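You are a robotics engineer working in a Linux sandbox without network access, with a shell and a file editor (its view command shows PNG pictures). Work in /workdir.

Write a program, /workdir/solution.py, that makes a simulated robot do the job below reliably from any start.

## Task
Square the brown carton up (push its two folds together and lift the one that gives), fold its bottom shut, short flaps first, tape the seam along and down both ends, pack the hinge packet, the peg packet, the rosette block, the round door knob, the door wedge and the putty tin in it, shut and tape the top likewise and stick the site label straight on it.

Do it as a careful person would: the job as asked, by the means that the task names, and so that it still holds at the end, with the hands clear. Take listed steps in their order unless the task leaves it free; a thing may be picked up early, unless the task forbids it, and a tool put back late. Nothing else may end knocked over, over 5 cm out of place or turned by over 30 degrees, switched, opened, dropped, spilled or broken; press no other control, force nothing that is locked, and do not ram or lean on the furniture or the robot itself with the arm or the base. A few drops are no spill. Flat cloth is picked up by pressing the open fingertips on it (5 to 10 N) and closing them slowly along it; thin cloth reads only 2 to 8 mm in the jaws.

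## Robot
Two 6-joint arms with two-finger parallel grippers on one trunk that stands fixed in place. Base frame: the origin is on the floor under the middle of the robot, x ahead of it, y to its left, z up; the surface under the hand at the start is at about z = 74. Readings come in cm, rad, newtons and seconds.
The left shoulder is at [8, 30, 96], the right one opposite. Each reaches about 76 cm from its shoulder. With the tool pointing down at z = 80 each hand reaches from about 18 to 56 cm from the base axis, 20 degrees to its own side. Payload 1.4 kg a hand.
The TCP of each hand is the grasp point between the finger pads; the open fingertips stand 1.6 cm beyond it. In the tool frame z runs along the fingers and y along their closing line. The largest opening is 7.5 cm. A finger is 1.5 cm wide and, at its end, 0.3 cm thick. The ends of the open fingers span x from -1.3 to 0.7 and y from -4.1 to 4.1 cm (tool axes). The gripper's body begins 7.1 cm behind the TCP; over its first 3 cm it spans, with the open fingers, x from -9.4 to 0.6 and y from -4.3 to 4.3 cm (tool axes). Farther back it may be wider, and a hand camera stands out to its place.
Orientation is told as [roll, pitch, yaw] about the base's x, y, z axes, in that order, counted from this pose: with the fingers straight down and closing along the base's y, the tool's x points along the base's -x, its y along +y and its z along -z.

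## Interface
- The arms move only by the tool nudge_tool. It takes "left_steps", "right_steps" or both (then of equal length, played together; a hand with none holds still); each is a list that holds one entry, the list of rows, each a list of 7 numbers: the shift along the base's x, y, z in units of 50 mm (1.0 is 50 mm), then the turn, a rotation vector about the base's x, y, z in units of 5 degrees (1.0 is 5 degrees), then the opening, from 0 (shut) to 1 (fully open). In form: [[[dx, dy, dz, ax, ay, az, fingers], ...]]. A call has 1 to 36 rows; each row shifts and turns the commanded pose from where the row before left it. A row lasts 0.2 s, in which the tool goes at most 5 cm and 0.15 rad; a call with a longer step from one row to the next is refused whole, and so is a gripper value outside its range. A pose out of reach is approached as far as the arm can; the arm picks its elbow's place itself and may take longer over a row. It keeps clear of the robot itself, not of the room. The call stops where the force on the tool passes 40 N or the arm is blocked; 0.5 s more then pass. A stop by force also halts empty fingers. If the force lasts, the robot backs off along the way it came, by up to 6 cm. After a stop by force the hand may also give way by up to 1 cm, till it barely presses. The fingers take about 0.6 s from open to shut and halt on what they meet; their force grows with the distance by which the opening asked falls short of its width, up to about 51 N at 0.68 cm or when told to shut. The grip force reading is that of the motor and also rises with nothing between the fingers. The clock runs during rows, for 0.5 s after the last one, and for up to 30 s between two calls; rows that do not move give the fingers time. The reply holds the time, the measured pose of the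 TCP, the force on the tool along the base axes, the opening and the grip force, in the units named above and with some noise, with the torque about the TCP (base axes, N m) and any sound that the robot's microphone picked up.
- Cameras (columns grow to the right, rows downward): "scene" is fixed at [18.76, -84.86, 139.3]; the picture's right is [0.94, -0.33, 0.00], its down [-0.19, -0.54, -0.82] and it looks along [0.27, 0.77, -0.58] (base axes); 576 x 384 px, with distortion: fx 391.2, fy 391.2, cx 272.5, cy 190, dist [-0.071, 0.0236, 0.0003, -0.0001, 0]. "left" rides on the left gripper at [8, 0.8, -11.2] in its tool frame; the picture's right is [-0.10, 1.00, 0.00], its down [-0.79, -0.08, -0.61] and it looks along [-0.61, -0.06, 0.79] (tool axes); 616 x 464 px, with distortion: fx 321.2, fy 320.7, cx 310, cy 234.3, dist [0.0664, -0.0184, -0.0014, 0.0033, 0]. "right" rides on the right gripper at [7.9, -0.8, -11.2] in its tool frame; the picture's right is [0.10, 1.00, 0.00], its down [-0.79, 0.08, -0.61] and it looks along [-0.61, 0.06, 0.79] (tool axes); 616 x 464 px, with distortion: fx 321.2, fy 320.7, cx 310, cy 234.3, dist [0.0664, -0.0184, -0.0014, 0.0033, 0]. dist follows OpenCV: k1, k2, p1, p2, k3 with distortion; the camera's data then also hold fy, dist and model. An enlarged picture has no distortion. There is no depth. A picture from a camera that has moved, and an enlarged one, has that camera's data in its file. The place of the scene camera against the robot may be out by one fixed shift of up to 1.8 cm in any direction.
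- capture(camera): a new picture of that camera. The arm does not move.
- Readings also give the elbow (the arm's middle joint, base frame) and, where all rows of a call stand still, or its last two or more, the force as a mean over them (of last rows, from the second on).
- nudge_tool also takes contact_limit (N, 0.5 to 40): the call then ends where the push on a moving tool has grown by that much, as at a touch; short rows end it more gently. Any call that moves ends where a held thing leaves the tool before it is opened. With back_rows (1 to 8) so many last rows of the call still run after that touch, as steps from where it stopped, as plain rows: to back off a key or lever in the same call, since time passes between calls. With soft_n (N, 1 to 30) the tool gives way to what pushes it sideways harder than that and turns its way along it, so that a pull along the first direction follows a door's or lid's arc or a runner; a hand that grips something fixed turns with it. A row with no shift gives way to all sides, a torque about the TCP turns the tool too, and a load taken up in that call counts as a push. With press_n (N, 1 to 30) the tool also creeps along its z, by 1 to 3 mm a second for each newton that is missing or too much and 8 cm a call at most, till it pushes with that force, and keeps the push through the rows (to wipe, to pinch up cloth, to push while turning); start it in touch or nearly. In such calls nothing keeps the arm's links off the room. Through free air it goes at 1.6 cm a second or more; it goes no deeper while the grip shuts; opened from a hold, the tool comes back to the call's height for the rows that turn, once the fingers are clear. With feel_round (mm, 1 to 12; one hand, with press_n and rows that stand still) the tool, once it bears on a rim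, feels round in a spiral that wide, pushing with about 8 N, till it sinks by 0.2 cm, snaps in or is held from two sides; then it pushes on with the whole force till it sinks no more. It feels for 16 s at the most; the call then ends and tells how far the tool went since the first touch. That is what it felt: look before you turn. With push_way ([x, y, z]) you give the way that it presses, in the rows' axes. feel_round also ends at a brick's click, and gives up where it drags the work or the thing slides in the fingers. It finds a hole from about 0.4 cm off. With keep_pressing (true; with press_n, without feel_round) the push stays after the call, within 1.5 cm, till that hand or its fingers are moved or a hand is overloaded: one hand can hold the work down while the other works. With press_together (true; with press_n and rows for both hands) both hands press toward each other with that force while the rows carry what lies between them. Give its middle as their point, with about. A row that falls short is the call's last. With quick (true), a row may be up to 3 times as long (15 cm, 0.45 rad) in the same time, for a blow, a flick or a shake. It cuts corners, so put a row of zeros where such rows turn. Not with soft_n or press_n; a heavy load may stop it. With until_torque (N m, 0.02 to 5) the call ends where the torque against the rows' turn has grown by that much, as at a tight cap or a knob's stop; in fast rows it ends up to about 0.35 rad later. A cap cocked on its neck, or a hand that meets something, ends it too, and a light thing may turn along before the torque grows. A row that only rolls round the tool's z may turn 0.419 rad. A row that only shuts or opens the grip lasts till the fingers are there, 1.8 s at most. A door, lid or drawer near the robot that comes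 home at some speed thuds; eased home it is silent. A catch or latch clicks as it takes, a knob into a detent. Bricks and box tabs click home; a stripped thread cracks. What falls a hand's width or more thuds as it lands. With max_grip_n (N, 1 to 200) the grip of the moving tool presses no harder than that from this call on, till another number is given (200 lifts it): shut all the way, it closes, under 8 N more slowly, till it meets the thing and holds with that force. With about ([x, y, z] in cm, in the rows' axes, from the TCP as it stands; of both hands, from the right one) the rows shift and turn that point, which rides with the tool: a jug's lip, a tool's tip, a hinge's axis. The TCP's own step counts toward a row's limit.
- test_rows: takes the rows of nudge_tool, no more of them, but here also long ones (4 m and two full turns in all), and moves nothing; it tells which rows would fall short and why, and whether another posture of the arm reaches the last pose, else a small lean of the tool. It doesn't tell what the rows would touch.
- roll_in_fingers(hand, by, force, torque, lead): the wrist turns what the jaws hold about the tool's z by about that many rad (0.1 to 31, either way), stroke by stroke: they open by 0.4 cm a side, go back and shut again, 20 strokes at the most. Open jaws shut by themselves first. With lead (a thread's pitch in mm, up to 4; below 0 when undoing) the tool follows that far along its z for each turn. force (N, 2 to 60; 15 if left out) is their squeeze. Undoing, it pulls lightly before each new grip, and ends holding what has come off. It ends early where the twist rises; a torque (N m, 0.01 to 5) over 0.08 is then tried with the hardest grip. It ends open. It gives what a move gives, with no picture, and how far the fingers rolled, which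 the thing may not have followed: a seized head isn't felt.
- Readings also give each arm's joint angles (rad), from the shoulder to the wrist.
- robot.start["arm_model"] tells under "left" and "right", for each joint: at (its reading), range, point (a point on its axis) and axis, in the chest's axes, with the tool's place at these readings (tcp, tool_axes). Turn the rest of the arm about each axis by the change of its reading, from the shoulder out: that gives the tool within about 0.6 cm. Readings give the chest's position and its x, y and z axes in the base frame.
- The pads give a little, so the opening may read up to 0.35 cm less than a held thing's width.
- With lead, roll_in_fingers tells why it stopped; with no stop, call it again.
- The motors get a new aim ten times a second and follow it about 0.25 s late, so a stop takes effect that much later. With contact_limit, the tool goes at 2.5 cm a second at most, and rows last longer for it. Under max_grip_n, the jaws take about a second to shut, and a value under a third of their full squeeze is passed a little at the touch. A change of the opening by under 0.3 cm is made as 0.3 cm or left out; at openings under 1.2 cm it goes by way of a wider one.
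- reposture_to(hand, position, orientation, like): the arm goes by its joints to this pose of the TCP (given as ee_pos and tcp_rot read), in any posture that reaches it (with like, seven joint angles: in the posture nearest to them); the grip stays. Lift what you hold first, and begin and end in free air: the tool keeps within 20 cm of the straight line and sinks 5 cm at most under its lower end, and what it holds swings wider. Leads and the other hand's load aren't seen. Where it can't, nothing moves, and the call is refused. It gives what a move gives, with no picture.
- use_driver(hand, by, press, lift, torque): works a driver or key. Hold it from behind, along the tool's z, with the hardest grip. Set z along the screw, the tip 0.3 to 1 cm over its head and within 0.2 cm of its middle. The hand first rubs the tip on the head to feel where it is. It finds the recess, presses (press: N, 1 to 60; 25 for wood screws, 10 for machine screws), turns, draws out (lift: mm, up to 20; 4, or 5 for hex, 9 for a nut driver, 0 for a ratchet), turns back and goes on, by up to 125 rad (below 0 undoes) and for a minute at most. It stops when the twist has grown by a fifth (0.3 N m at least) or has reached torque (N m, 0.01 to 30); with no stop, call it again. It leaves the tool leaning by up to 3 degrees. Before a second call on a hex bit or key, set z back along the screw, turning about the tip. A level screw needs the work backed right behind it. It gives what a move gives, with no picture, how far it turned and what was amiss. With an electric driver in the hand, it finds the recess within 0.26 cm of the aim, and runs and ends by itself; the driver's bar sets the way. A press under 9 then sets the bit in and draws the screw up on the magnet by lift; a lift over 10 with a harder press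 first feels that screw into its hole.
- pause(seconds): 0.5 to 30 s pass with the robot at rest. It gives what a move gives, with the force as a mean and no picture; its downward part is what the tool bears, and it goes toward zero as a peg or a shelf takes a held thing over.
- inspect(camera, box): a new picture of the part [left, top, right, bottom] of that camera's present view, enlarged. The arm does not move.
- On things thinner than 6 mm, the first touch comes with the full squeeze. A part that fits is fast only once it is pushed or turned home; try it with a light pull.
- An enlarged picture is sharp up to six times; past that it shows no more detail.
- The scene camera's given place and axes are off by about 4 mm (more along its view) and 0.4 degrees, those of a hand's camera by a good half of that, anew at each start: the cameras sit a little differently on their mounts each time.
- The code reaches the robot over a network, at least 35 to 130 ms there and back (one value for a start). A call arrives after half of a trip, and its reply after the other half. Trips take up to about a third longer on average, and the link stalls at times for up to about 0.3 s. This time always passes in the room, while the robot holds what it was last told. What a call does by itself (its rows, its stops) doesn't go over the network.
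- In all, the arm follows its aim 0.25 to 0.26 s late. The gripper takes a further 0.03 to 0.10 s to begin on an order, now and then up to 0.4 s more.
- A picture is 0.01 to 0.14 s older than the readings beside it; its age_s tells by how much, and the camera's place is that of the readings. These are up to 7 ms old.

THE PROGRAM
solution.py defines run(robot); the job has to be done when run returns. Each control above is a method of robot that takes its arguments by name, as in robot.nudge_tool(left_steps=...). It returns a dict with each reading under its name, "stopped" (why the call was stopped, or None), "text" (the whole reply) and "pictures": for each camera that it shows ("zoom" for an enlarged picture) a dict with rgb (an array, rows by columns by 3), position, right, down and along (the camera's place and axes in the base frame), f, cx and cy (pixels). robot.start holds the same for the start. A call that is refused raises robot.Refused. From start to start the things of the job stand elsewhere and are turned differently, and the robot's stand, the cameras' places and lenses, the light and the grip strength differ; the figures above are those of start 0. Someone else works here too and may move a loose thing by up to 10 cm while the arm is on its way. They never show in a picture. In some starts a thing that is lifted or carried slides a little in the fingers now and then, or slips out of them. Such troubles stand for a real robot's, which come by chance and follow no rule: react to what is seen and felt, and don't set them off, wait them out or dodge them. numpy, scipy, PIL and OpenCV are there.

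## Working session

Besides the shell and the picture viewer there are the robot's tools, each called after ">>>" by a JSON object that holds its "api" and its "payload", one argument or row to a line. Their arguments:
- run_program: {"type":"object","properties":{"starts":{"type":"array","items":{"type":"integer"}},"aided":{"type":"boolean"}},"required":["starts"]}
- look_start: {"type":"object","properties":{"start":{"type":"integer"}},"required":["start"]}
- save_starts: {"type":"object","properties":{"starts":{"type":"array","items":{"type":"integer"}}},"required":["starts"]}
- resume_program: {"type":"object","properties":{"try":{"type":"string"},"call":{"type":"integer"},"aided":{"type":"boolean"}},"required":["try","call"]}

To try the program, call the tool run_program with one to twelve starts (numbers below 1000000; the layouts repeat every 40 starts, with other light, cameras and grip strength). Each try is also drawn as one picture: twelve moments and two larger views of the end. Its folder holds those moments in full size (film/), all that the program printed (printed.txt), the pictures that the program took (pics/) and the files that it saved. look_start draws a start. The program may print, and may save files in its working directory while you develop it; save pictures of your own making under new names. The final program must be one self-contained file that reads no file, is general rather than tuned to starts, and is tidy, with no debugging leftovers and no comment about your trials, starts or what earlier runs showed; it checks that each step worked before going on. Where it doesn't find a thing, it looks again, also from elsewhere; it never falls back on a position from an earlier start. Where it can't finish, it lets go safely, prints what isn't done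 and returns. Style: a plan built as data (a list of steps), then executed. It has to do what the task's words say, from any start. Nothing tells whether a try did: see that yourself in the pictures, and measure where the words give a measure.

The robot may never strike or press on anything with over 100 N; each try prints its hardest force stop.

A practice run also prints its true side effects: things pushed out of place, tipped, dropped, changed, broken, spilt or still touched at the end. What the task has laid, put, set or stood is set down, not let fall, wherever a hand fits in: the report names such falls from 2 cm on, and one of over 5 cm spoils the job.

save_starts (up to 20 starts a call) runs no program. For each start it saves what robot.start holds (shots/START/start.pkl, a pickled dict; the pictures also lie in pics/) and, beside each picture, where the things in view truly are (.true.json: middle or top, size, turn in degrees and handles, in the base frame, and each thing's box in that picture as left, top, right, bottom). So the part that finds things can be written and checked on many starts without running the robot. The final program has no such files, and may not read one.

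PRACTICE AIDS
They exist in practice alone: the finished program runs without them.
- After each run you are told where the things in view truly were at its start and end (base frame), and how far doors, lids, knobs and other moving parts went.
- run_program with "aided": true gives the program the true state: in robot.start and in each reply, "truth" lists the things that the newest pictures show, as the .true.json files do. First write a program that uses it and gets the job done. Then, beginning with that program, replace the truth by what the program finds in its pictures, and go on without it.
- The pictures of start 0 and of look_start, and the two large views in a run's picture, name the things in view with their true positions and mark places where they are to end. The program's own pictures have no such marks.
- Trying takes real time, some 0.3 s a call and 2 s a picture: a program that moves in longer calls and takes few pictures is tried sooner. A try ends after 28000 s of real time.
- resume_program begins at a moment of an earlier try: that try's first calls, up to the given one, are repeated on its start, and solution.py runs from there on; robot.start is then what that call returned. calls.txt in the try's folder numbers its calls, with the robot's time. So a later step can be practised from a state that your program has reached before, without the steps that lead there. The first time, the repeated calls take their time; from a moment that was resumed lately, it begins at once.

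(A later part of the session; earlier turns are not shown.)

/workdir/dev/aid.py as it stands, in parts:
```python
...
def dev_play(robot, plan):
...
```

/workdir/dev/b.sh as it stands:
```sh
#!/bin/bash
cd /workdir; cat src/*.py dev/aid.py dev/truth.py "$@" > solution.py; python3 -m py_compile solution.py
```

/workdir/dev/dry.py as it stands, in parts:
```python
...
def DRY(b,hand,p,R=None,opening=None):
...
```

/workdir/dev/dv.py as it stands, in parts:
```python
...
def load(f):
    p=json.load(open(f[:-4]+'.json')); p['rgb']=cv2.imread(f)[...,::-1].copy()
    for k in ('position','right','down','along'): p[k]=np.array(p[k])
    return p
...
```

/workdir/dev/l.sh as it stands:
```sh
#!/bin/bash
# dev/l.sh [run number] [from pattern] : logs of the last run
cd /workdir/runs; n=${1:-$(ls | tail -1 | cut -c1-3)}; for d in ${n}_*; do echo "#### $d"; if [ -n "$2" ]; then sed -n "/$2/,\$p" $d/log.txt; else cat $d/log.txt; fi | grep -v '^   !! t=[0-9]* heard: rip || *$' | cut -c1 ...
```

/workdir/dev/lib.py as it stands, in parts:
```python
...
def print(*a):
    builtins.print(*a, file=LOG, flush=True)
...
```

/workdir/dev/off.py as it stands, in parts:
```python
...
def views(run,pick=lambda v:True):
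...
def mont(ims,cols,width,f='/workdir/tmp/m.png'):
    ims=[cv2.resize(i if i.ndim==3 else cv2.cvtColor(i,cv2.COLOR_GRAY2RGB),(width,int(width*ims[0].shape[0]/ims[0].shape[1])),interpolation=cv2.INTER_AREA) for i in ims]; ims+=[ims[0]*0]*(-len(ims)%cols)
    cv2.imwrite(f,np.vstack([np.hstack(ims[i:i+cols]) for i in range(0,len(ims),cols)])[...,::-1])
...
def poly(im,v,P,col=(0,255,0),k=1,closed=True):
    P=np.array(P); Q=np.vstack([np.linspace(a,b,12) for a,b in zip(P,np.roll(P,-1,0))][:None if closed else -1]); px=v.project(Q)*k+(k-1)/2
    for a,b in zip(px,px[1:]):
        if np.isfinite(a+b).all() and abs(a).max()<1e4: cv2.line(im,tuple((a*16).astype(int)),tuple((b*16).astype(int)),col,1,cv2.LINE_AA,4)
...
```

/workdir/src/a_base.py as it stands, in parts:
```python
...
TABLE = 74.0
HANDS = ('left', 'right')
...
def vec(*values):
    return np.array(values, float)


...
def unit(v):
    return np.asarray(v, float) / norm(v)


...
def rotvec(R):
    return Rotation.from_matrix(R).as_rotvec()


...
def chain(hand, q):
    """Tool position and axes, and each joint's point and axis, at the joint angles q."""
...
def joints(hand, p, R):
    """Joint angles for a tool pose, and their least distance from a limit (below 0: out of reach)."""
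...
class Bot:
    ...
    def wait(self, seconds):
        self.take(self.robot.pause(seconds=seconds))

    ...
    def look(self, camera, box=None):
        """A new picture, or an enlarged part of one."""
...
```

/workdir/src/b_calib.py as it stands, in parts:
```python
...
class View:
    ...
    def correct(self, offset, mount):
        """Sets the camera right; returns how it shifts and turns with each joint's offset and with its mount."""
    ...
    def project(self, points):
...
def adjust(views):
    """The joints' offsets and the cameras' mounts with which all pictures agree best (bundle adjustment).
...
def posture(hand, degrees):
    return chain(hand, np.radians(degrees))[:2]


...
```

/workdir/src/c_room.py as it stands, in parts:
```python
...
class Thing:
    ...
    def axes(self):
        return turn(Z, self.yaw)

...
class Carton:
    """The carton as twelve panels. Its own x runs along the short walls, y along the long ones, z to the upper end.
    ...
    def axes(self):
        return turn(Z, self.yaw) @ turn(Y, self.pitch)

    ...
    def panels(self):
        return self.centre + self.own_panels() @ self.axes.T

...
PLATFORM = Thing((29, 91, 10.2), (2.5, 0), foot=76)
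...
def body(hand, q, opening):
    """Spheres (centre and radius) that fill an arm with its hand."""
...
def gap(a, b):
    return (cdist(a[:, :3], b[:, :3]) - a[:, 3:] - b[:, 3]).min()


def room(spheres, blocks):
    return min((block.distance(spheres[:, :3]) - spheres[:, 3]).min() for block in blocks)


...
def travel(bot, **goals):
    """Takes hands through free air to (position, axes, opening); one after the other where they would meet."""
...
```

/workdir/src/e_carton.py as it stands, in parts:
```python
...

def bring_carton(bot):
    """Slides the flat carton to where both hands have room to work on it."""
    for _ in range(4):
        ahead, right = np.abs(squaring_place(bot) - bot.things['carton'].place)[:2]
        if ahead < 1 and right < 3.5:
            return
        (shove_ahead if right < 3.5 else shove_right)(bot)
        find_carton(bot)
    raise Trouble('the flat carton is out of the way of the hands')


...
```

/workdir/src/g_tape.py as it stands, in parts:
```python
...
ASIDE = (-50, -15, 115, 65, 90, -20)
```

View /workdir/tmp/m.png

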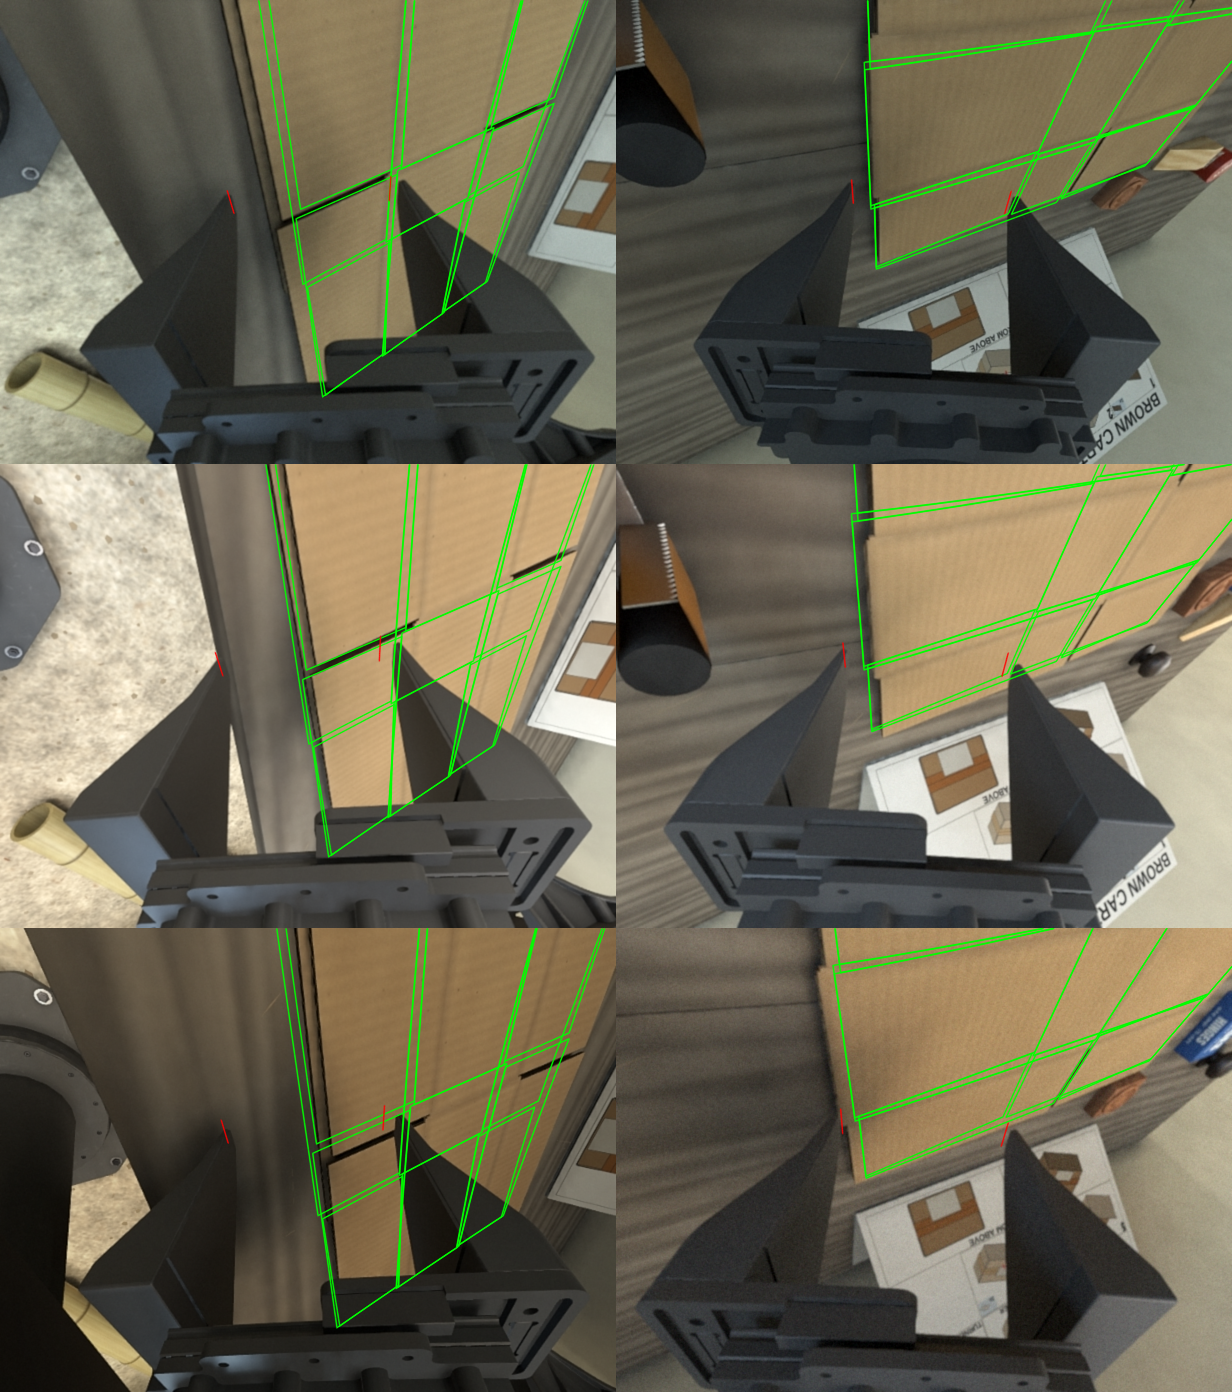

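```bash
cd /workdir; sed -n 75,200p src/b_calib.py
```

```text
    places = grid[top, left] + np.array([s.pt for s in spots]) @ np.array([Y, X]) * cell
    rays = (places - view.eye) @ view.axes
    return dict(places=places, looks=looks, rays=rays[:, :2] / rays[:, 2:], angles=np.array([s.angle for s in spots]))


def matches(a, b):
    """Index pairs of the spots that two pictures share."""
    cost = (a['looks'] ** 2).sum(1)[:, None] + (b['looks'] ** 2).sum(1) - 2 * a['looks'] @ b['looks'].T
    cost[np.abs(wrap(a['angles'][:, None] - b['angles'])) > 25] = 1e6
    cost[cdist(a['places'], b['places']) > 9] = 1e6
    two = np.argpartition(cost, 1, axis=1)[:, :2]
    i, j = np.arange(len(two)), two[:, 0]
    good = (cost[i, j] < 0.6 * cost[i, two[:, 1]]) & (cost[i, j] < 260 ** 2) & (cost.argmin(0)[j] == i)
    pairs = np.column_stack([i, j])[good]
    if len(pairs) >= 8:
        _, fits = cv2.findHomography(a['places'][pairs[:, 0], :2], b['places'][pairs[:, 1], :2], cv2.RANSAC, 1.2)
        if fits is not None and fits.sum() >= 8:
            return pairs[fits.ravel() > 0]
    return pairs[:0]


def tracks(views):
    """For each sighting of a spot that several pictures share: picture, spot, ray and first guess of its place."""
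    found = [(k, f) for k, f in enumerate(map(features, views)) if f]
    starts = np.cumsum([0] + [len(f['rays']) for _, f in found])
    links = np.vstack([matches(found[a][1], found[b][1]) + starts[[a, b]] for a in range(len(found)) for b in range(a)])
    spot = connected_components(coo_matrix((np.ones(len(links)), links.T), (starts[-1],) * 2), directed=False)[1]
    picture = np.repeat([k for k, _ in found], np.diff(starts))
    count = np.bincount(spot)
    once = np.bincount(np.unique(spot * len(views) + picture) // len(views)) == count
    use = ((count > 1) & once)[spot]
    rays, places = (np.vstack([f[key] for _, f in found])[use] for key in ('rays', 'places'))
    return picture[use], np.unique(spot[use], return_inverse=True)[1], rays, places


def summed(index, values):
    total = np.zeros((index.max() + 1, *values.shape[1:]))
    np.add.at(total, index, values)
    return total


def adjust(views):
    """The joints' offsets and the cameras' mounts with which all pictures agree best (bundle adjustment).

    Each hand picture also gets a little play of its own, for the backlash of the joints.
    """
    picture, spot, rays, places = tracks(views)
    cameras = (*HANDS, 'scene')
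    slots = np.array([12 * cameras.index(view.camera) for view in views])
    spread = np.r_[np.tile(np.r_[OFFSET_SPREAD, [0.15] * 3, [0.003] * 3], 2), [0.01] * 6, [1.2] * 3, [0.012] * 3,
                   np.tile([0.05] * 3 + [0.0025] * 3, len(views))]
    points = summed(spot, places) / np.bincount(spot)[:, None]
    x = np.zeros(len(spread))
    play = x[36:].reshape(-1, 6)
    for round_ in range(30):
        moves = np.zeros((len(views), 6, len(x)))
        for k, (view, slot) in enumerate(zip(views, slots)):
            moves[k, :, slot:slot + 12] = view.correct(x[slot:slot + 6], x[slot + 6:slot + 12] + play[k])
            moves[k, :, 36 + 6 * k:42 + 6 * k] = moves[k, :, slot + 6:slot + 12] * (view.camera in HANDS)
        eyes, axes = np.array([v.eye for v in views])[picture], np.array([v.axes for v in views])[picture]
        scale = np.where(slots[picture] < 24, 320.0, 600.0)[:, None]
        away = points[spot] - eyes
        seen = np.einsum('kij,ki->kj', axes, away)
        miss = (seen[:, :2] / seen[:, 2:] - rays) * scale
        weight = 1 / (1 + (norm(miss) / max(0.8, 20 * 0.7 ** round_)) ** 2)
        by_point = axes.transpose(0, 2, 1)[:, :2] - (seen[:, :2] / seen[:, 2:])[:, :, None] * axes[:, None, :, 2]
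        by_point *= (scale / seen[:, 2:])[:, :, None]
        by_x = np.concatenate([-by_point, np.cross(by_point, away[:, None])], 2) @ moves[picture]
        weighted = (by_point * weight[:, None, None]).transpose(0, 2, 1)
        firm, pull, mixed = (summed(spot, weighted @ m) for m in (by_point, miss[:, :, None], by_x))
        firm[:, 2, 2] += max(1e-4, 0.3 * 0.5 ** round_)
        give = np.linalg.inv(firm + 1e-5 * np.eye(3))
        root = np.repeat(np.sqrt(weight), 2)
        flat, shared = by_x.reshape(-1, len(x)) * root[:, None], mixed.reshape(-1, len(x)).T
        normal = flat.T @ flat - shared @ (give @ mixed).reshape(-1, len(x)) + np.diag(spread ** -2)
        slope = flat.T @ (miss.ravel() * root) - shared @ (give @ pull).ravel() + x * spread ** -2
        change = -np.linalg.solve(normal, slope)
        points -= (give @ (pull + (mixed @ change)[..., None]))[..., 0]
        x += change
    agreeing = np.bincount(slots[picture][norm(miss) < 1.5] // 12, minlength=3)
    return dict(zip(cameras, x[:36].reshape(3, 2, 6))), dict(zip(cameras, agreeing))


SURVEY = [(25, 30, 65, 70, 105, 35), (25, -10, 100, 70, 85, 75), (-25, 15, 115, 65, 45, 95), (10, 10, 125, 10, 55, 75),
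          (25, 35, 85, 70, 125, -65), (-20, 25, 60, 75, 85, -90), (20, 20, 75, 75, 75, -70),
          (25, -15, 120, 55, 80, -95), (-20, -5, 125, 40, 90, -45)]
REST = (-25, -15, 115, 65, 90, -20)


def posture(hand, degrees):
    return chain(hand, np.radians(degrees))[:2]


def to_posture(bot, degrees, opening=1.0):
    bot.both(lambda h: [(*pose, opening) for pose in swing(h, bot.arm[h].aim, posture(h, degrees), 3)],
             step=4.5, turn_step=0.14, rest=1)


def close_up(bot, centre, reach):
    """The scene camera's enlarged picture of what lies within reach of a point."""
    whole = bot.known['whole scene']
    size = np.array(whole.rgb.shape[1::-1])
    half = np.minimum(whole.lens[0, 0] * reach / norm(centre - whole.eye) * size / size[1], size / 2)
    middle = np.clip(np.nan_to_num(whole.project(centre)), half, size - half)
    return bot.look('scene', [*(middle - half), *(middle + half)])


def calibrate(bot):
    """Looks over the table from many postures and finds from the pictures what the readings are off by."""
    views = []
    to_posture(bot, REST)
    bot.known['whole scene'] = bot.look('scene')
    views += [close_up(bot, vec(50, y, TABLE), 19) for y in (36, 5, -30)]
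    for degrees in SURVEY:
        to_posture(bot, degrees)
        views += [bot.look(h) for h in HANDS]
    found, agreeing = adjust(views)
    require(min(agreeing[h] for h in HANDS) > 150, 'the pictures of the table do not fit together')
    for camera, (offset, mount) in found.items():
        bot.mount[camera] = mount
        if camera in HANDS:
            bot.arm[camera].offset = offset
            bot.arm[camera].aim = bot.arm[camera].pose()
    bot.known['whole scene'].correct(None, bot.mount['scene'])
    bot.known['survey'] = views + [bot.known['whole scene']]
    to_posture(bot, REST)
```

```bash
cd /workdir && cat > tmp/a.py <<'E'
import sys; sys.path.insert(0,'/workdir/dev')
from off import *
import copy
for run in ('074_start0','074_start1','074_start7'):
    V,D=views(run)
    S=V[1:22]; X_=[v for v in V[22:] if v.camera in HANDS]
    print(run,len(V),[(v.tag[:5],v.camera[0]) for v in X_])
    f0,a=adjust(S); 
    def poses(f,vs):
        out=[]
        for v in vs:
            v.correct(*f[v.camera]); out.append((v.eye.copy(),v.axes.copy()))
        return out
    P0=poses(f0,X_)
    f1,a1=adjust(S+X_)
    Pp=[(v.eye.copy(),v.axes.copy()) for v in X_]
    P1=poses(f1,X_)
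    for h in HANDS: print(h,np.degrees(f0[h][0]).round(1),f0[h][1][:3],np.degrees(f0[h][1][3:]),a[h],'->',np.degrees(f1[h][0]).round(1),f1[h][1][:3],np.degrees(f1[h][1][3:]),a1[h])
    for v,p0,p1,pp in zip(X_,P0,P1,Pp):
        if v.tag=='square_up': print('  ',v.tag,v.camera,np.degrees(v.read).round(),(p1[0]-p0[0]).round(2),np.degrees(rotvec(p1[1]@p0[1].T)).round(1),(pp[0]-p1[0]).round(2),np.degrees(rotvec(pp[1]@p1[1].T)).round(1))
E
time python3 tmp/a.py
```

```text
074_start0 35 [('park_', 'r'), ('park_', 'r'), ('bring', 'l'), ('bring', 'l'), ('bring', 'r'), ('squar', 'l'), ('squar', 'r')]
left [-0.6  1.3 -0.5  4.1  0.1  0.3] [-0.1   0.23 -0.07] [-0.07 -0.16 -0.09] 821 -> [-0.5  1.4 -0.5  3.9  0.1  0.5] [-0.11  0.18 -0.05] [-0.1  -0.17 -0.1 ] 862
right [-0.8  0.5 -0.   3.2 -2.4 -0.4] [-0.23  0.16 -0.62] [-0.07 -0.11  0.  ] 776 -> [-0.9  0.7  0.2  2.9 -2.3 -0.3] [-0.24  0.24 -0.76] [-0.09 -0.09  0.02] 1316
   square_up left [ 66.  32. 116.  13. 120. -27.] [-0.06 -0.01 -0.12] [-0.1 -0.1 -0.1] [-0. -0. -0.] [ 0.  0. -0.]
   square_up right [ -4.  33. 101.  32.  62.  -2.] [-0.09 -0.09 -0.04] [-0.   0.1 -0.1] [-0.02  0.02 -0.01] [-0.1  0.1  0.2]
074_start1 54 [('park_', 'r'), ('park_', 'r'), ('bring', 'l'), ('bring', 'l'), ('bring', 'r'), ('squar', 'l'), ('squar', 'r'), ('squar', 'l'), ('squar', 'r'), ('stand', 'l'), ('stand', 'r'), ('true_', 'l'), ('true_', 'r'), ('fold_', 'l'), ('fold_', 'r'), ('fold_', 'l'), ('fold_', 'r'), ('tape_', 'r'), ('tape_', 'r')]
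left [-1.8  0.4  0.3  0.3 -1.2 -1.9] [0.11 0.13 0.08] [-0.33 -0.03 -0.04] 1439 -> [-1.7  0.7  0.4  0.1 -1.3 -1.9] [0.04 0.14 0.18] [-0.33 -0.01  0.  ] 3319
right [ 0.7  0.1 -0.  -2.2 -0.5  0.6] [-0.16 -0.03 -0.1 ] [-0.14 -0.02  0.04] 896 -> [ 0.7  0.5 -0.1 -2.4 -0.5  0.5] [-0.13 -0.06 -0.14] [-0.16 -0.02  0.05] 2246
   square_up left [ 56.  34. 109.  20. 117. -30.] [-0.03 -0.09 -0.32] [ 0.   0.1 -0.1] [-0.03 -0.01 -0.04] [ 0.1  0.3 -0. ]
   square_up right [-0. 54. 64. 53. 60. -3.] [-0.01  0.04 -0.27] [0.  0.1 0. ] [-0.05 -0.01 -0.02] [-0.2  0.1  0.3]
   square_up left [ -0.  -1.  86.  71.  63. -49.] [ 0.18 -0.15 -0.19] [-0.1  0.  -0.1] [ 0. -0. -0.] [-0.1  0.   0. ]
   square_up right [ 21.   1.  86.  63.  71. -29.] [ 0.13  0.06 -0.17] [-0.   0.1  0. ] [-0.01 -0.01 -0.02] [ 0.   0.2 -0.1]
074_start7 45 [('park_', 'r'), ('park_', 'r'), ('bring', 'l'), ('bring', 'l'), ('bring', 'r'), ('bring', 'l'), ('bring', 'l'), ('bring', 'r'), ('bring', 'l'), ('bring', 'l'), ('bring', 'r'), ('squar', 'l'), ('squar', 'r')]
left [ 0.2  0.8 -0.  -1.8 -2.7 -2.3] [-0.04  0.01 -0.14] [-0.01 -0.13 -0.07] 674 -> [ 0.4  1.4 -0.  -2.5 -2.7 -2.3] [-0.23 -0.06 -0.08] [-0.08  0.06  0.15] 1024
right [-1.5  0.9 -0.1  0.8 -0.8  0.3] [ 0.07 -0.08  0.17] [-0.16  0.14  0.09] 739 -> [-1.5  1.1  0.   0.6 -0.8  0.2] [ 0.05 -0.12  0.19] [-0.22  0.18  0.12] 1492
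   square_up left [ 51.   6. 154.   3. 117. -37.] [-0.1  -0.06 -0.37] [-0.1 -0.3 -0.2] [ 0. -0. -0.] [-0. -0. -0.]
   square_up right [ 21.  30. 108.  13.  69.  26.] [-0.04  0.   -0.2 ] [0. 0. 0.] [-0.03  0.01  0.01] [ 0.1 -0.   0.2]
real	0m41.056s
user	1m2.463s
sys	0m1.812s
```

```bash
cd /workdir && cat > tmp/a.py <<'E'
import sys; sys.path.insert(0,'/workdir/dev')
from off import *
ims=[]
for run in ('074_start0','074_start7'):
    V,D=views(run,lambda v:v.tag in('square_up','bring_carton') and v.camera=='left')
    for v in V:
        T=v.truth; 
        im=v.rgb.copy(); c=Carton(**v.expect)
        for P in c.panels(): poly(im,v,P)
        for n,t in T.items():
            if 'flap' in n or 'wall' in n:
                px=v.project(vec(*t['centre']))
                if np.isfinite(px).all(): cv2.circle(im,tuple(px.astype(int)),3,(255,0,0),-1)
        j=json.load(open(v.file.replace('.png','.json')))
        print(v.file[-22:],v.t,np.degrees(v.read).round(),j.get('age_s'),(v.eye-v.given[0]).round(1),c.place,[ (n[13:],t['centre']) for n,t in T.items() if 'left bottom' in n])
        ims.append(im)
mont(ims,4,400)
E
python3 tmp/a.py; sed -n 58,70p runs/074_start0/calls.txt | cut -c1-200
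```

```text
art0/pics/064_left.png 73.4 [ 63.  42.  85.  44.  97. -28.] 0.016 [-0.3  1.   0.3] [43.5 -4.5 74. ] [('left bottom flap', [34.5, 7.5, 74.9])]
art0/pics/072_left.png 82.6 [ 25. -16. 120.  38.  73. -26.] 0.013 [-1.   0.6  0. ] [45.  -4.5 74. ] [('left bottom flap', [36.2, 7.3, 74.9])]
art0/pics/077_left.png 85.4 [ 66.  32. 116.  13. 120. -27.] 0.021 [-0.3  0.9  0.2] [45.68 -4.38 74.  ] [('left bottom flap', [36.2, 7.3, 74.9])]
art7/pics/063_left.png 74.0 [ -16.   26.  112.   49.   74. -103.] 0.124 [ 1.1 -0.2 -0.7] [38.5 15.5 74. ] [('left bottom flap', [29.5, 27.5, 74.9])]
art7/pics/074_left.png 85.4 [-13. -32. 127.  70.  60. -60.] 0.126 [ 1.2  0.1 -0.3] [38.5   8.55 74.  ] [('left bottom flap', [29.8, 24.1, 74.9])]
art7/pics/078_left.png 88.5 [ 55.  13. 133.  32.  98. -32.] 0.12 [ 0.5 -0.4 -0.6] [39.09 12.31 74.  ] [('left bottom flap', [29.8, 24.1, 74.9])]
art7/pics/087_left.png 98.9 [-18. -14. 116.  66.  60. -67.] 0.111 [ 1.2  0.1 -0.4] [45.   12.43 74.  ] [('left bottom flap', [34.0, 24.2, 74.9])]
art7/pics/091_left.png 101.3 [-11.  30. 105.  48.  72. -93.] 0.135 [ 1.  -0.3 -0.8] [43.96 13.05 74.  ] [('left bottom flap', [34.0, 24.2, 74.9])]
art7/pics/101_left.png 109.8 [-11. -19. 120.  63.  61. -59.] 0.139 [ 1.2  0.  -0.4] [44.22  9.06 74.  ] [('left bottom flap', [34.2, 23.7, 74.9])]
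art7/pics/106_left.png 114.2 [ 51.   6. 154.   3. 117. -37.] 0.134 [ 0.6 -0.3 -0.4] [44.12 12.45 74.  ] [('left bottom flap', [34.2, 23.7, 74.9])]
58 80.2 s nudge_tool
59 82.6 s nudge_tool
60 82.7 s capture
61 82.8 s capture
62 82.9 s inspect
63 85.4 s nudge_tool
64 85.5 s capture
65 85.6 s capture
66 85.7 s inspect
67 87.5 s nudge_tool
68 88.5 s nudge_tool
69 89.7 s nudge_tool
70 91.5 s nudge_tool
```

View /workdir/tmp/m.png

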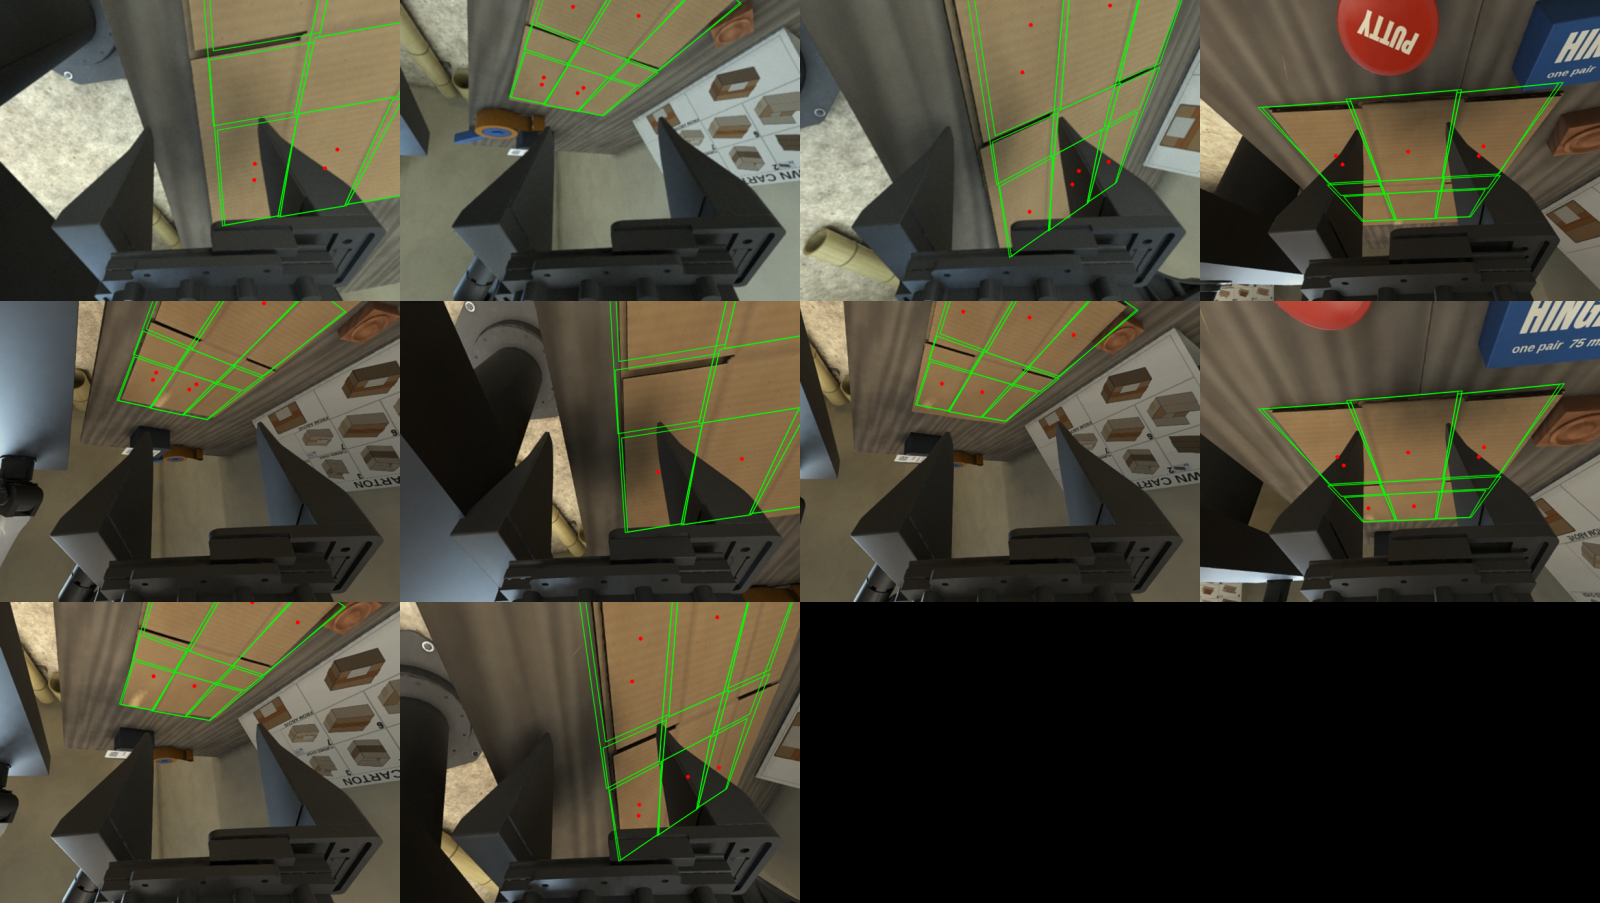

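```bash
cd /workdir && cat > dev/x5.py <<'E'
def wide(bot):
    rng = np.random.default_rng(1)
    for h in HANDS:
        o = 'left' if h == 'right' else 'right'
        travel(bot, **{o: (*posture(o, ASIDE), 1)})
        Q = []
        while len(Q) < 34:
            q = np.radians([rng.uniform(-40, 75), rng.uniform(-25, 60), rng.uniform(40, 150), rng.uniform(-60, 80), rng.uniform(20, 150), rng.uniform(-105, 105)])
            p, R = chain(h, q)[:2]
            eye, ray = p + R @ vec(8, 0, -11.2), R @ unit(vec(-.3, 0, 1))
            if ray[2] > -.45 or abs(joints(h, p, R)[0] - q).max() > .01: continue
            d = (TABLE - eye[2]) / ray[2]; hit = eye + d * ray
            B = body(h, q, 7.5)
            if 22 < d < 50 and 42 < hit[0] < 68 and -25 < hit[1] < 40 and (B[:, 2] - B[:, 3]).min() > 85 and B[:, 0].max() < 60 and room(B[:-3], [PLATFORM]) > 2 and gap(B, body(o, np.radians(ASIDE), 7.5)) > 4: Q.append(q)
        at = joints(h, *bot.arm[h].aim)[0]
        while Q:
            at = Q.pop(int(np.argmin([abs(q - at).max() for q in Q])))
            travel(bot, **{h: (*chain(h, at)[:2], 1)})
            bot.wait(0.5)
            if not DRY: bot.look(h).way = bot.arm[h].way.copy()
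def run(robot): dev_play(robot, [(calibrate,), (take_stock,), (wide,)])
E
python3 dev/dry.py dev/x5.py 0 7 && dev/b.sh dev/x5.py
```

```text
t 207
```

>>> {"api": "run_program", "payload": {
  "starts": [0,7],
  "aided": true
}}

```text
start 0: the program ran to its end; ended at 308 s after 241 calls; force stops 0; side effects: none; picture: runs/075_start0/film.png
truly, at the start (base frame, cm): brown carton middle [43.5, 4.0, 74.2], turned -90.0 degrees; hinge packet middle [35.1, 28.1, 75.4], turned -179.0 degrees; brown carton inside top [39.0, 4.0, 82.8], turned -90.0 degrees; peg packet middle [32.9, 41.0, 75.7], turned -21.0 degrees; rosette block middle [62.6, 12.4, 75.2], turned -23.0 degrees; round door knob middle [46.6, 30.4, 75.9], turned 103.0 degrees; door wedge middle [59.4, 23.2, 75.5], turned -88.0 degrees; putty tin middle [63.4, 35.5, 75.7], turned -34.0 degrees; site label middle [42.0, -50.0, 81.5], turned -90.0 degrees; brown carton back bottom flap middle [34.1, -13.0, 75.2], turned to 0.0 degrees (shut 90.0, open 0.0); brown carton front bottom flap middle [34.1, 4.0, 74.2], turned to 0.0 degrees (shut 90.0, open 0.0); brown carton left bottom flap middle [34.5, 7.5, 74.9], turned to 0.0 degrees (shut 90.0, open 0.0); brown carton right bottom flap middle [34.5, -16.5, 74.5], turned to -0.0 degrees (shut 90.0, open 0.0); brown carton back wall middle [43.5, -13.0, 75.2], turned to 178.0 degrees (shut 90.0, open 0.0); brown carton left wall middle [43.5, 7.5, 74.9], turned to 2.0 degrees (shut 90.0, open 0.0); brown carton right wall middle [43.5, -16.5, 74.5], turned to 2.0 degrees (shut 90.0, open 0.0)
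truly, at the end (base frame, cm): hinge packet middle [35.1, 28.1, 75.4], turned -179.0 degrees; brown carton inside top [39.0, 4.0, 82.8], turned -90.0 degrees; peg packet middle [32.9, 41.0, 75.7], turned -21.0 degrees; rosette block middle [62.6, 12.4, 75.2], turned -23.0 degrees; round door knob middle [46.6, 30.4, 75.9], turned 103.0 degrees; door wedge middle [59.4, 23.2, 75.5], turned -88.0 degrees; putty tin middle [63.4, 35.5, 75.7], turned -34.0 degrees; site label middle [42.0, -50.0, 81.5], turned -90.0 degrees; brown carton left bottom flap middle [34.5, 7.5, 74.9], turned to 0.0 degrees (shut 90.0, open 0.0); brown carton front bottom flap middle [34.1, 4.0, 74.2], turned to 0.0 degrees (shut 90.0, open 0.0); brown carton left wall middle [43.5, 7.5, 74.9], turned to 2.0 degrees (shut 90.0, open 0.0); brown carton left top flap middle [52.5, 7.5, 74.9], turned to 0.0 degrees (shut 90.0, open 0.0); brown carton front top flap middle [52.9, 4.0, 74.2], turned to 0.0 degrees (shut 90.0, open 0.0); brown carton back bottom flap middle [34.1, -13.0, 75.2], turned to 0.0 degrees (shut 90.0, open 0.0); brown carton back wall middle [43.5, -13.0, 75.2], turned to 178.0 degrees (shut 90.0, open 0.0); brown carton right bottom flap middle [34.5, -16.5, 74.5], turned to -0.0 degrees (shut 90.0, open 0.0)
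truly, parts that move: brown carton back bottom flap turns from 90 (shut) to 0 (open) degrees: 0 at the start, 0 to 0 on the way, 0 at the end; brown carton front bottom flap turns from 90 (shut) to 0 (open) degrees: 0 at the start, 0 to 0 on the way, 0 at the end; brown carton left bottom flap turns from 90 (shut) to 0 (open) degrees: 0 at the start, 0 to 0 on the way, 0 at the end; brown carton right bottom flap turns from 90 (shut) to 0 (open) degrees: -0 at the start, -0 to -0 on the way, -0 at the end; brown carton back wall turns from 90 (shut) to 0 (open) degrees: 178 at the start, 178 to 178 on the way, 178 at the end; brown carton left wall turns from 90 (shut) to 0 (open) degrees: 2 at the start, 2 to 2 on the way, 2 at the end; brown carton right wall turns from 90 (shut) to 0 (open) degrees: 2 at the start, 2 to 2 on the way, 2 at the end; brown carton back top flap turns from 90 (shut) to 0 (open) degrees: 0 at the start, 0 to 0 on the way, 0 at the end

start 7: the program ran to its end; ended at 313 s after 241 calls; force stops 0; side effects: none; picture: runs/075_start7/film.png
truly, at the start (base frame, cm): brown carton middle [38.5, 24.0, 74.2], turned -90.0 degrees; hinge packet middle [50.3, 41.2, 75.4], turned 5.0 degrees; brown carton inside top [34.0, 24.0, 82.8], turned -90.0 degrees; peg packet middle [27.4, 49.8, 75.7], turned -84.0 degrees; rosette block middle [57.2, 30.5, 75.2], turned 14.0 degrees; round door knob middle [58.5, 55.0, 75.9], turned -109.0 degrees; door wedge middle [28.2, 61.7, 75.5], turned 146.0 degrees; putty tin middle [37.0, 43.8, 75.7], turned 153.0 degrees; site label middle [37.0, -30.0, 81.5], turned -90.0 degrees; brown carton back bottom flap middle [29.1, 7.0, 75.2], turned to 0.0 degrees (shut 90.0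, open 0.0); brown carton back wall middle [38.5, 7.0, 75.2], turned to 178.0 degrees (shut 90.0, open 0.0); brown carton left bottom flap middle [29.5, 27.5, 74.9], turned to 0.0 degrees (shut 90.0, open 0.0); blue tape gun middle [40.9, -15.3, 76.9], turned 5.0 degrees; brown carton left wall middle [38.5, 27.5, 74.9], turned to 2.0 degrees (shut 90.0, open 0.0); brown carton back top flap middle [47.9, 7.0, 75.2], turned to 0.0 degrees (shut 90.0, open 0.0); brown carton front bottom flap middle [29.1, 24.0, 74.2], turned to 0.0 degrees (shut 90.0, open 0.0)
truly, at the end (base frame, cm): hinge packet middle [50.3, 41.2, 75.4], turned 5.0 degrees; brown carton inside top [34.0, 24.0, 82.8], turned -90.0 degrees; peg packet middle [27.4, 49.8, 75.7], turned -84.0 degrees; rosette block middle [57.2, 30.5, 75.2], turned 14.0 degrees; round door knob middle [58.5, 55.0, 75.9], turned -109.0 degrees; door wedge middle [28.2, 61.7, 75.5], turned 146.0 degrees; putty tin middle [37.0, 43.8, 75.7], turned 153.0 degrees; site label middle [37.0, -30.0, 81.5], turned -90.0 degrees; brown carton back wall middle [38.5, 7.0, 75.2], turned to 178.0 degrees (shut 90.0, open 0.0); brown carton back bottom flap middle [29.1, 7.0, 75.2], turned to 0.0 degrees (shut 90.0, open 0.0); brown carton back top flap middle [47.9, 7.0, 75.2], turned to 0.0 degrees (shut 90.0, open 0.0); brown carton front bottom flap middle [29.1, 24.0, 74.2], turned to 0.0 degrees (shut 90.0, open 0.0); brown carton left wall middle [38.5, 27.5, 74.9], turned to 2.0 degrees (shut 90.0, open 0.0); brown carton left bottom flap middle [29.5, 27.5, 74.9], turned to 0.0 degrees (shut 90.0, open 0.0); brown carton front top flap middle [47.9, 24.0, 74.2], turned to 0.0 degrees (shut 90.0, open 0.0); blue tape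 gun middle [40.9, -15.3, 76.9], turned 5.0 degrees
truly, parts that move: brown carton back bottom flap turns from 90 (shut) to 0 (open) degrees: 0 at the start, 0 to 0 on the way, 0 at the end; brown carton back wall turns from 90 (shut) to 0 (open) degrees: 178 at the start, 178 to 178 on the way, 178 at the end; brown carton left bottom flap turns from 90 (shut) to 0 (open) degrees: 0 at the start, 0 to 0 on the way, 0 at the end; brown carton left wall turns from 90 (shut) to 0 (open) degrees: 2 at the start, 2 to 2 on the way, 2 at the end; brown carton back top flap turns from 90 (shut) to 0 (open) degrees: 0 at the start, 0 to 0 on the way, 0 at the end; brown carton front bottom flap turns from 90 (shut) to 0 (open) degrees: 0 at the start, 0 to 0 on the way, 0 at the end; brown carton left top flap turns from 90 (shut) to 0 (open) degrees: 0 at the start, 0 to 0 on the way, 0 at the end; brown carton front top flap turns from 90 (shut) to 0 (open) degrees: 0 at the start, 0 to 0 on the way, 0 at the end
```

```bash
cd /workdir && W=150 dev/l.sh
```

```text
#### 075_start0
== 0 calibrate t=45.9 call=33 cpu=6
layout 0 [39.  0. 74.]
== 1 take_stock t=45.9 call=33 cpu=0
== 2 wide t=307.5 call=240 cpu=3
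#### 075_start7
== 0 calibrate t=47.6 call=33 cpu=6
layout 7 [39.  0. 74.]
== 1 take_stock t=47.6 call=33 cpu=0
== 2 wide t=312.8 call=240 cpu=3
```

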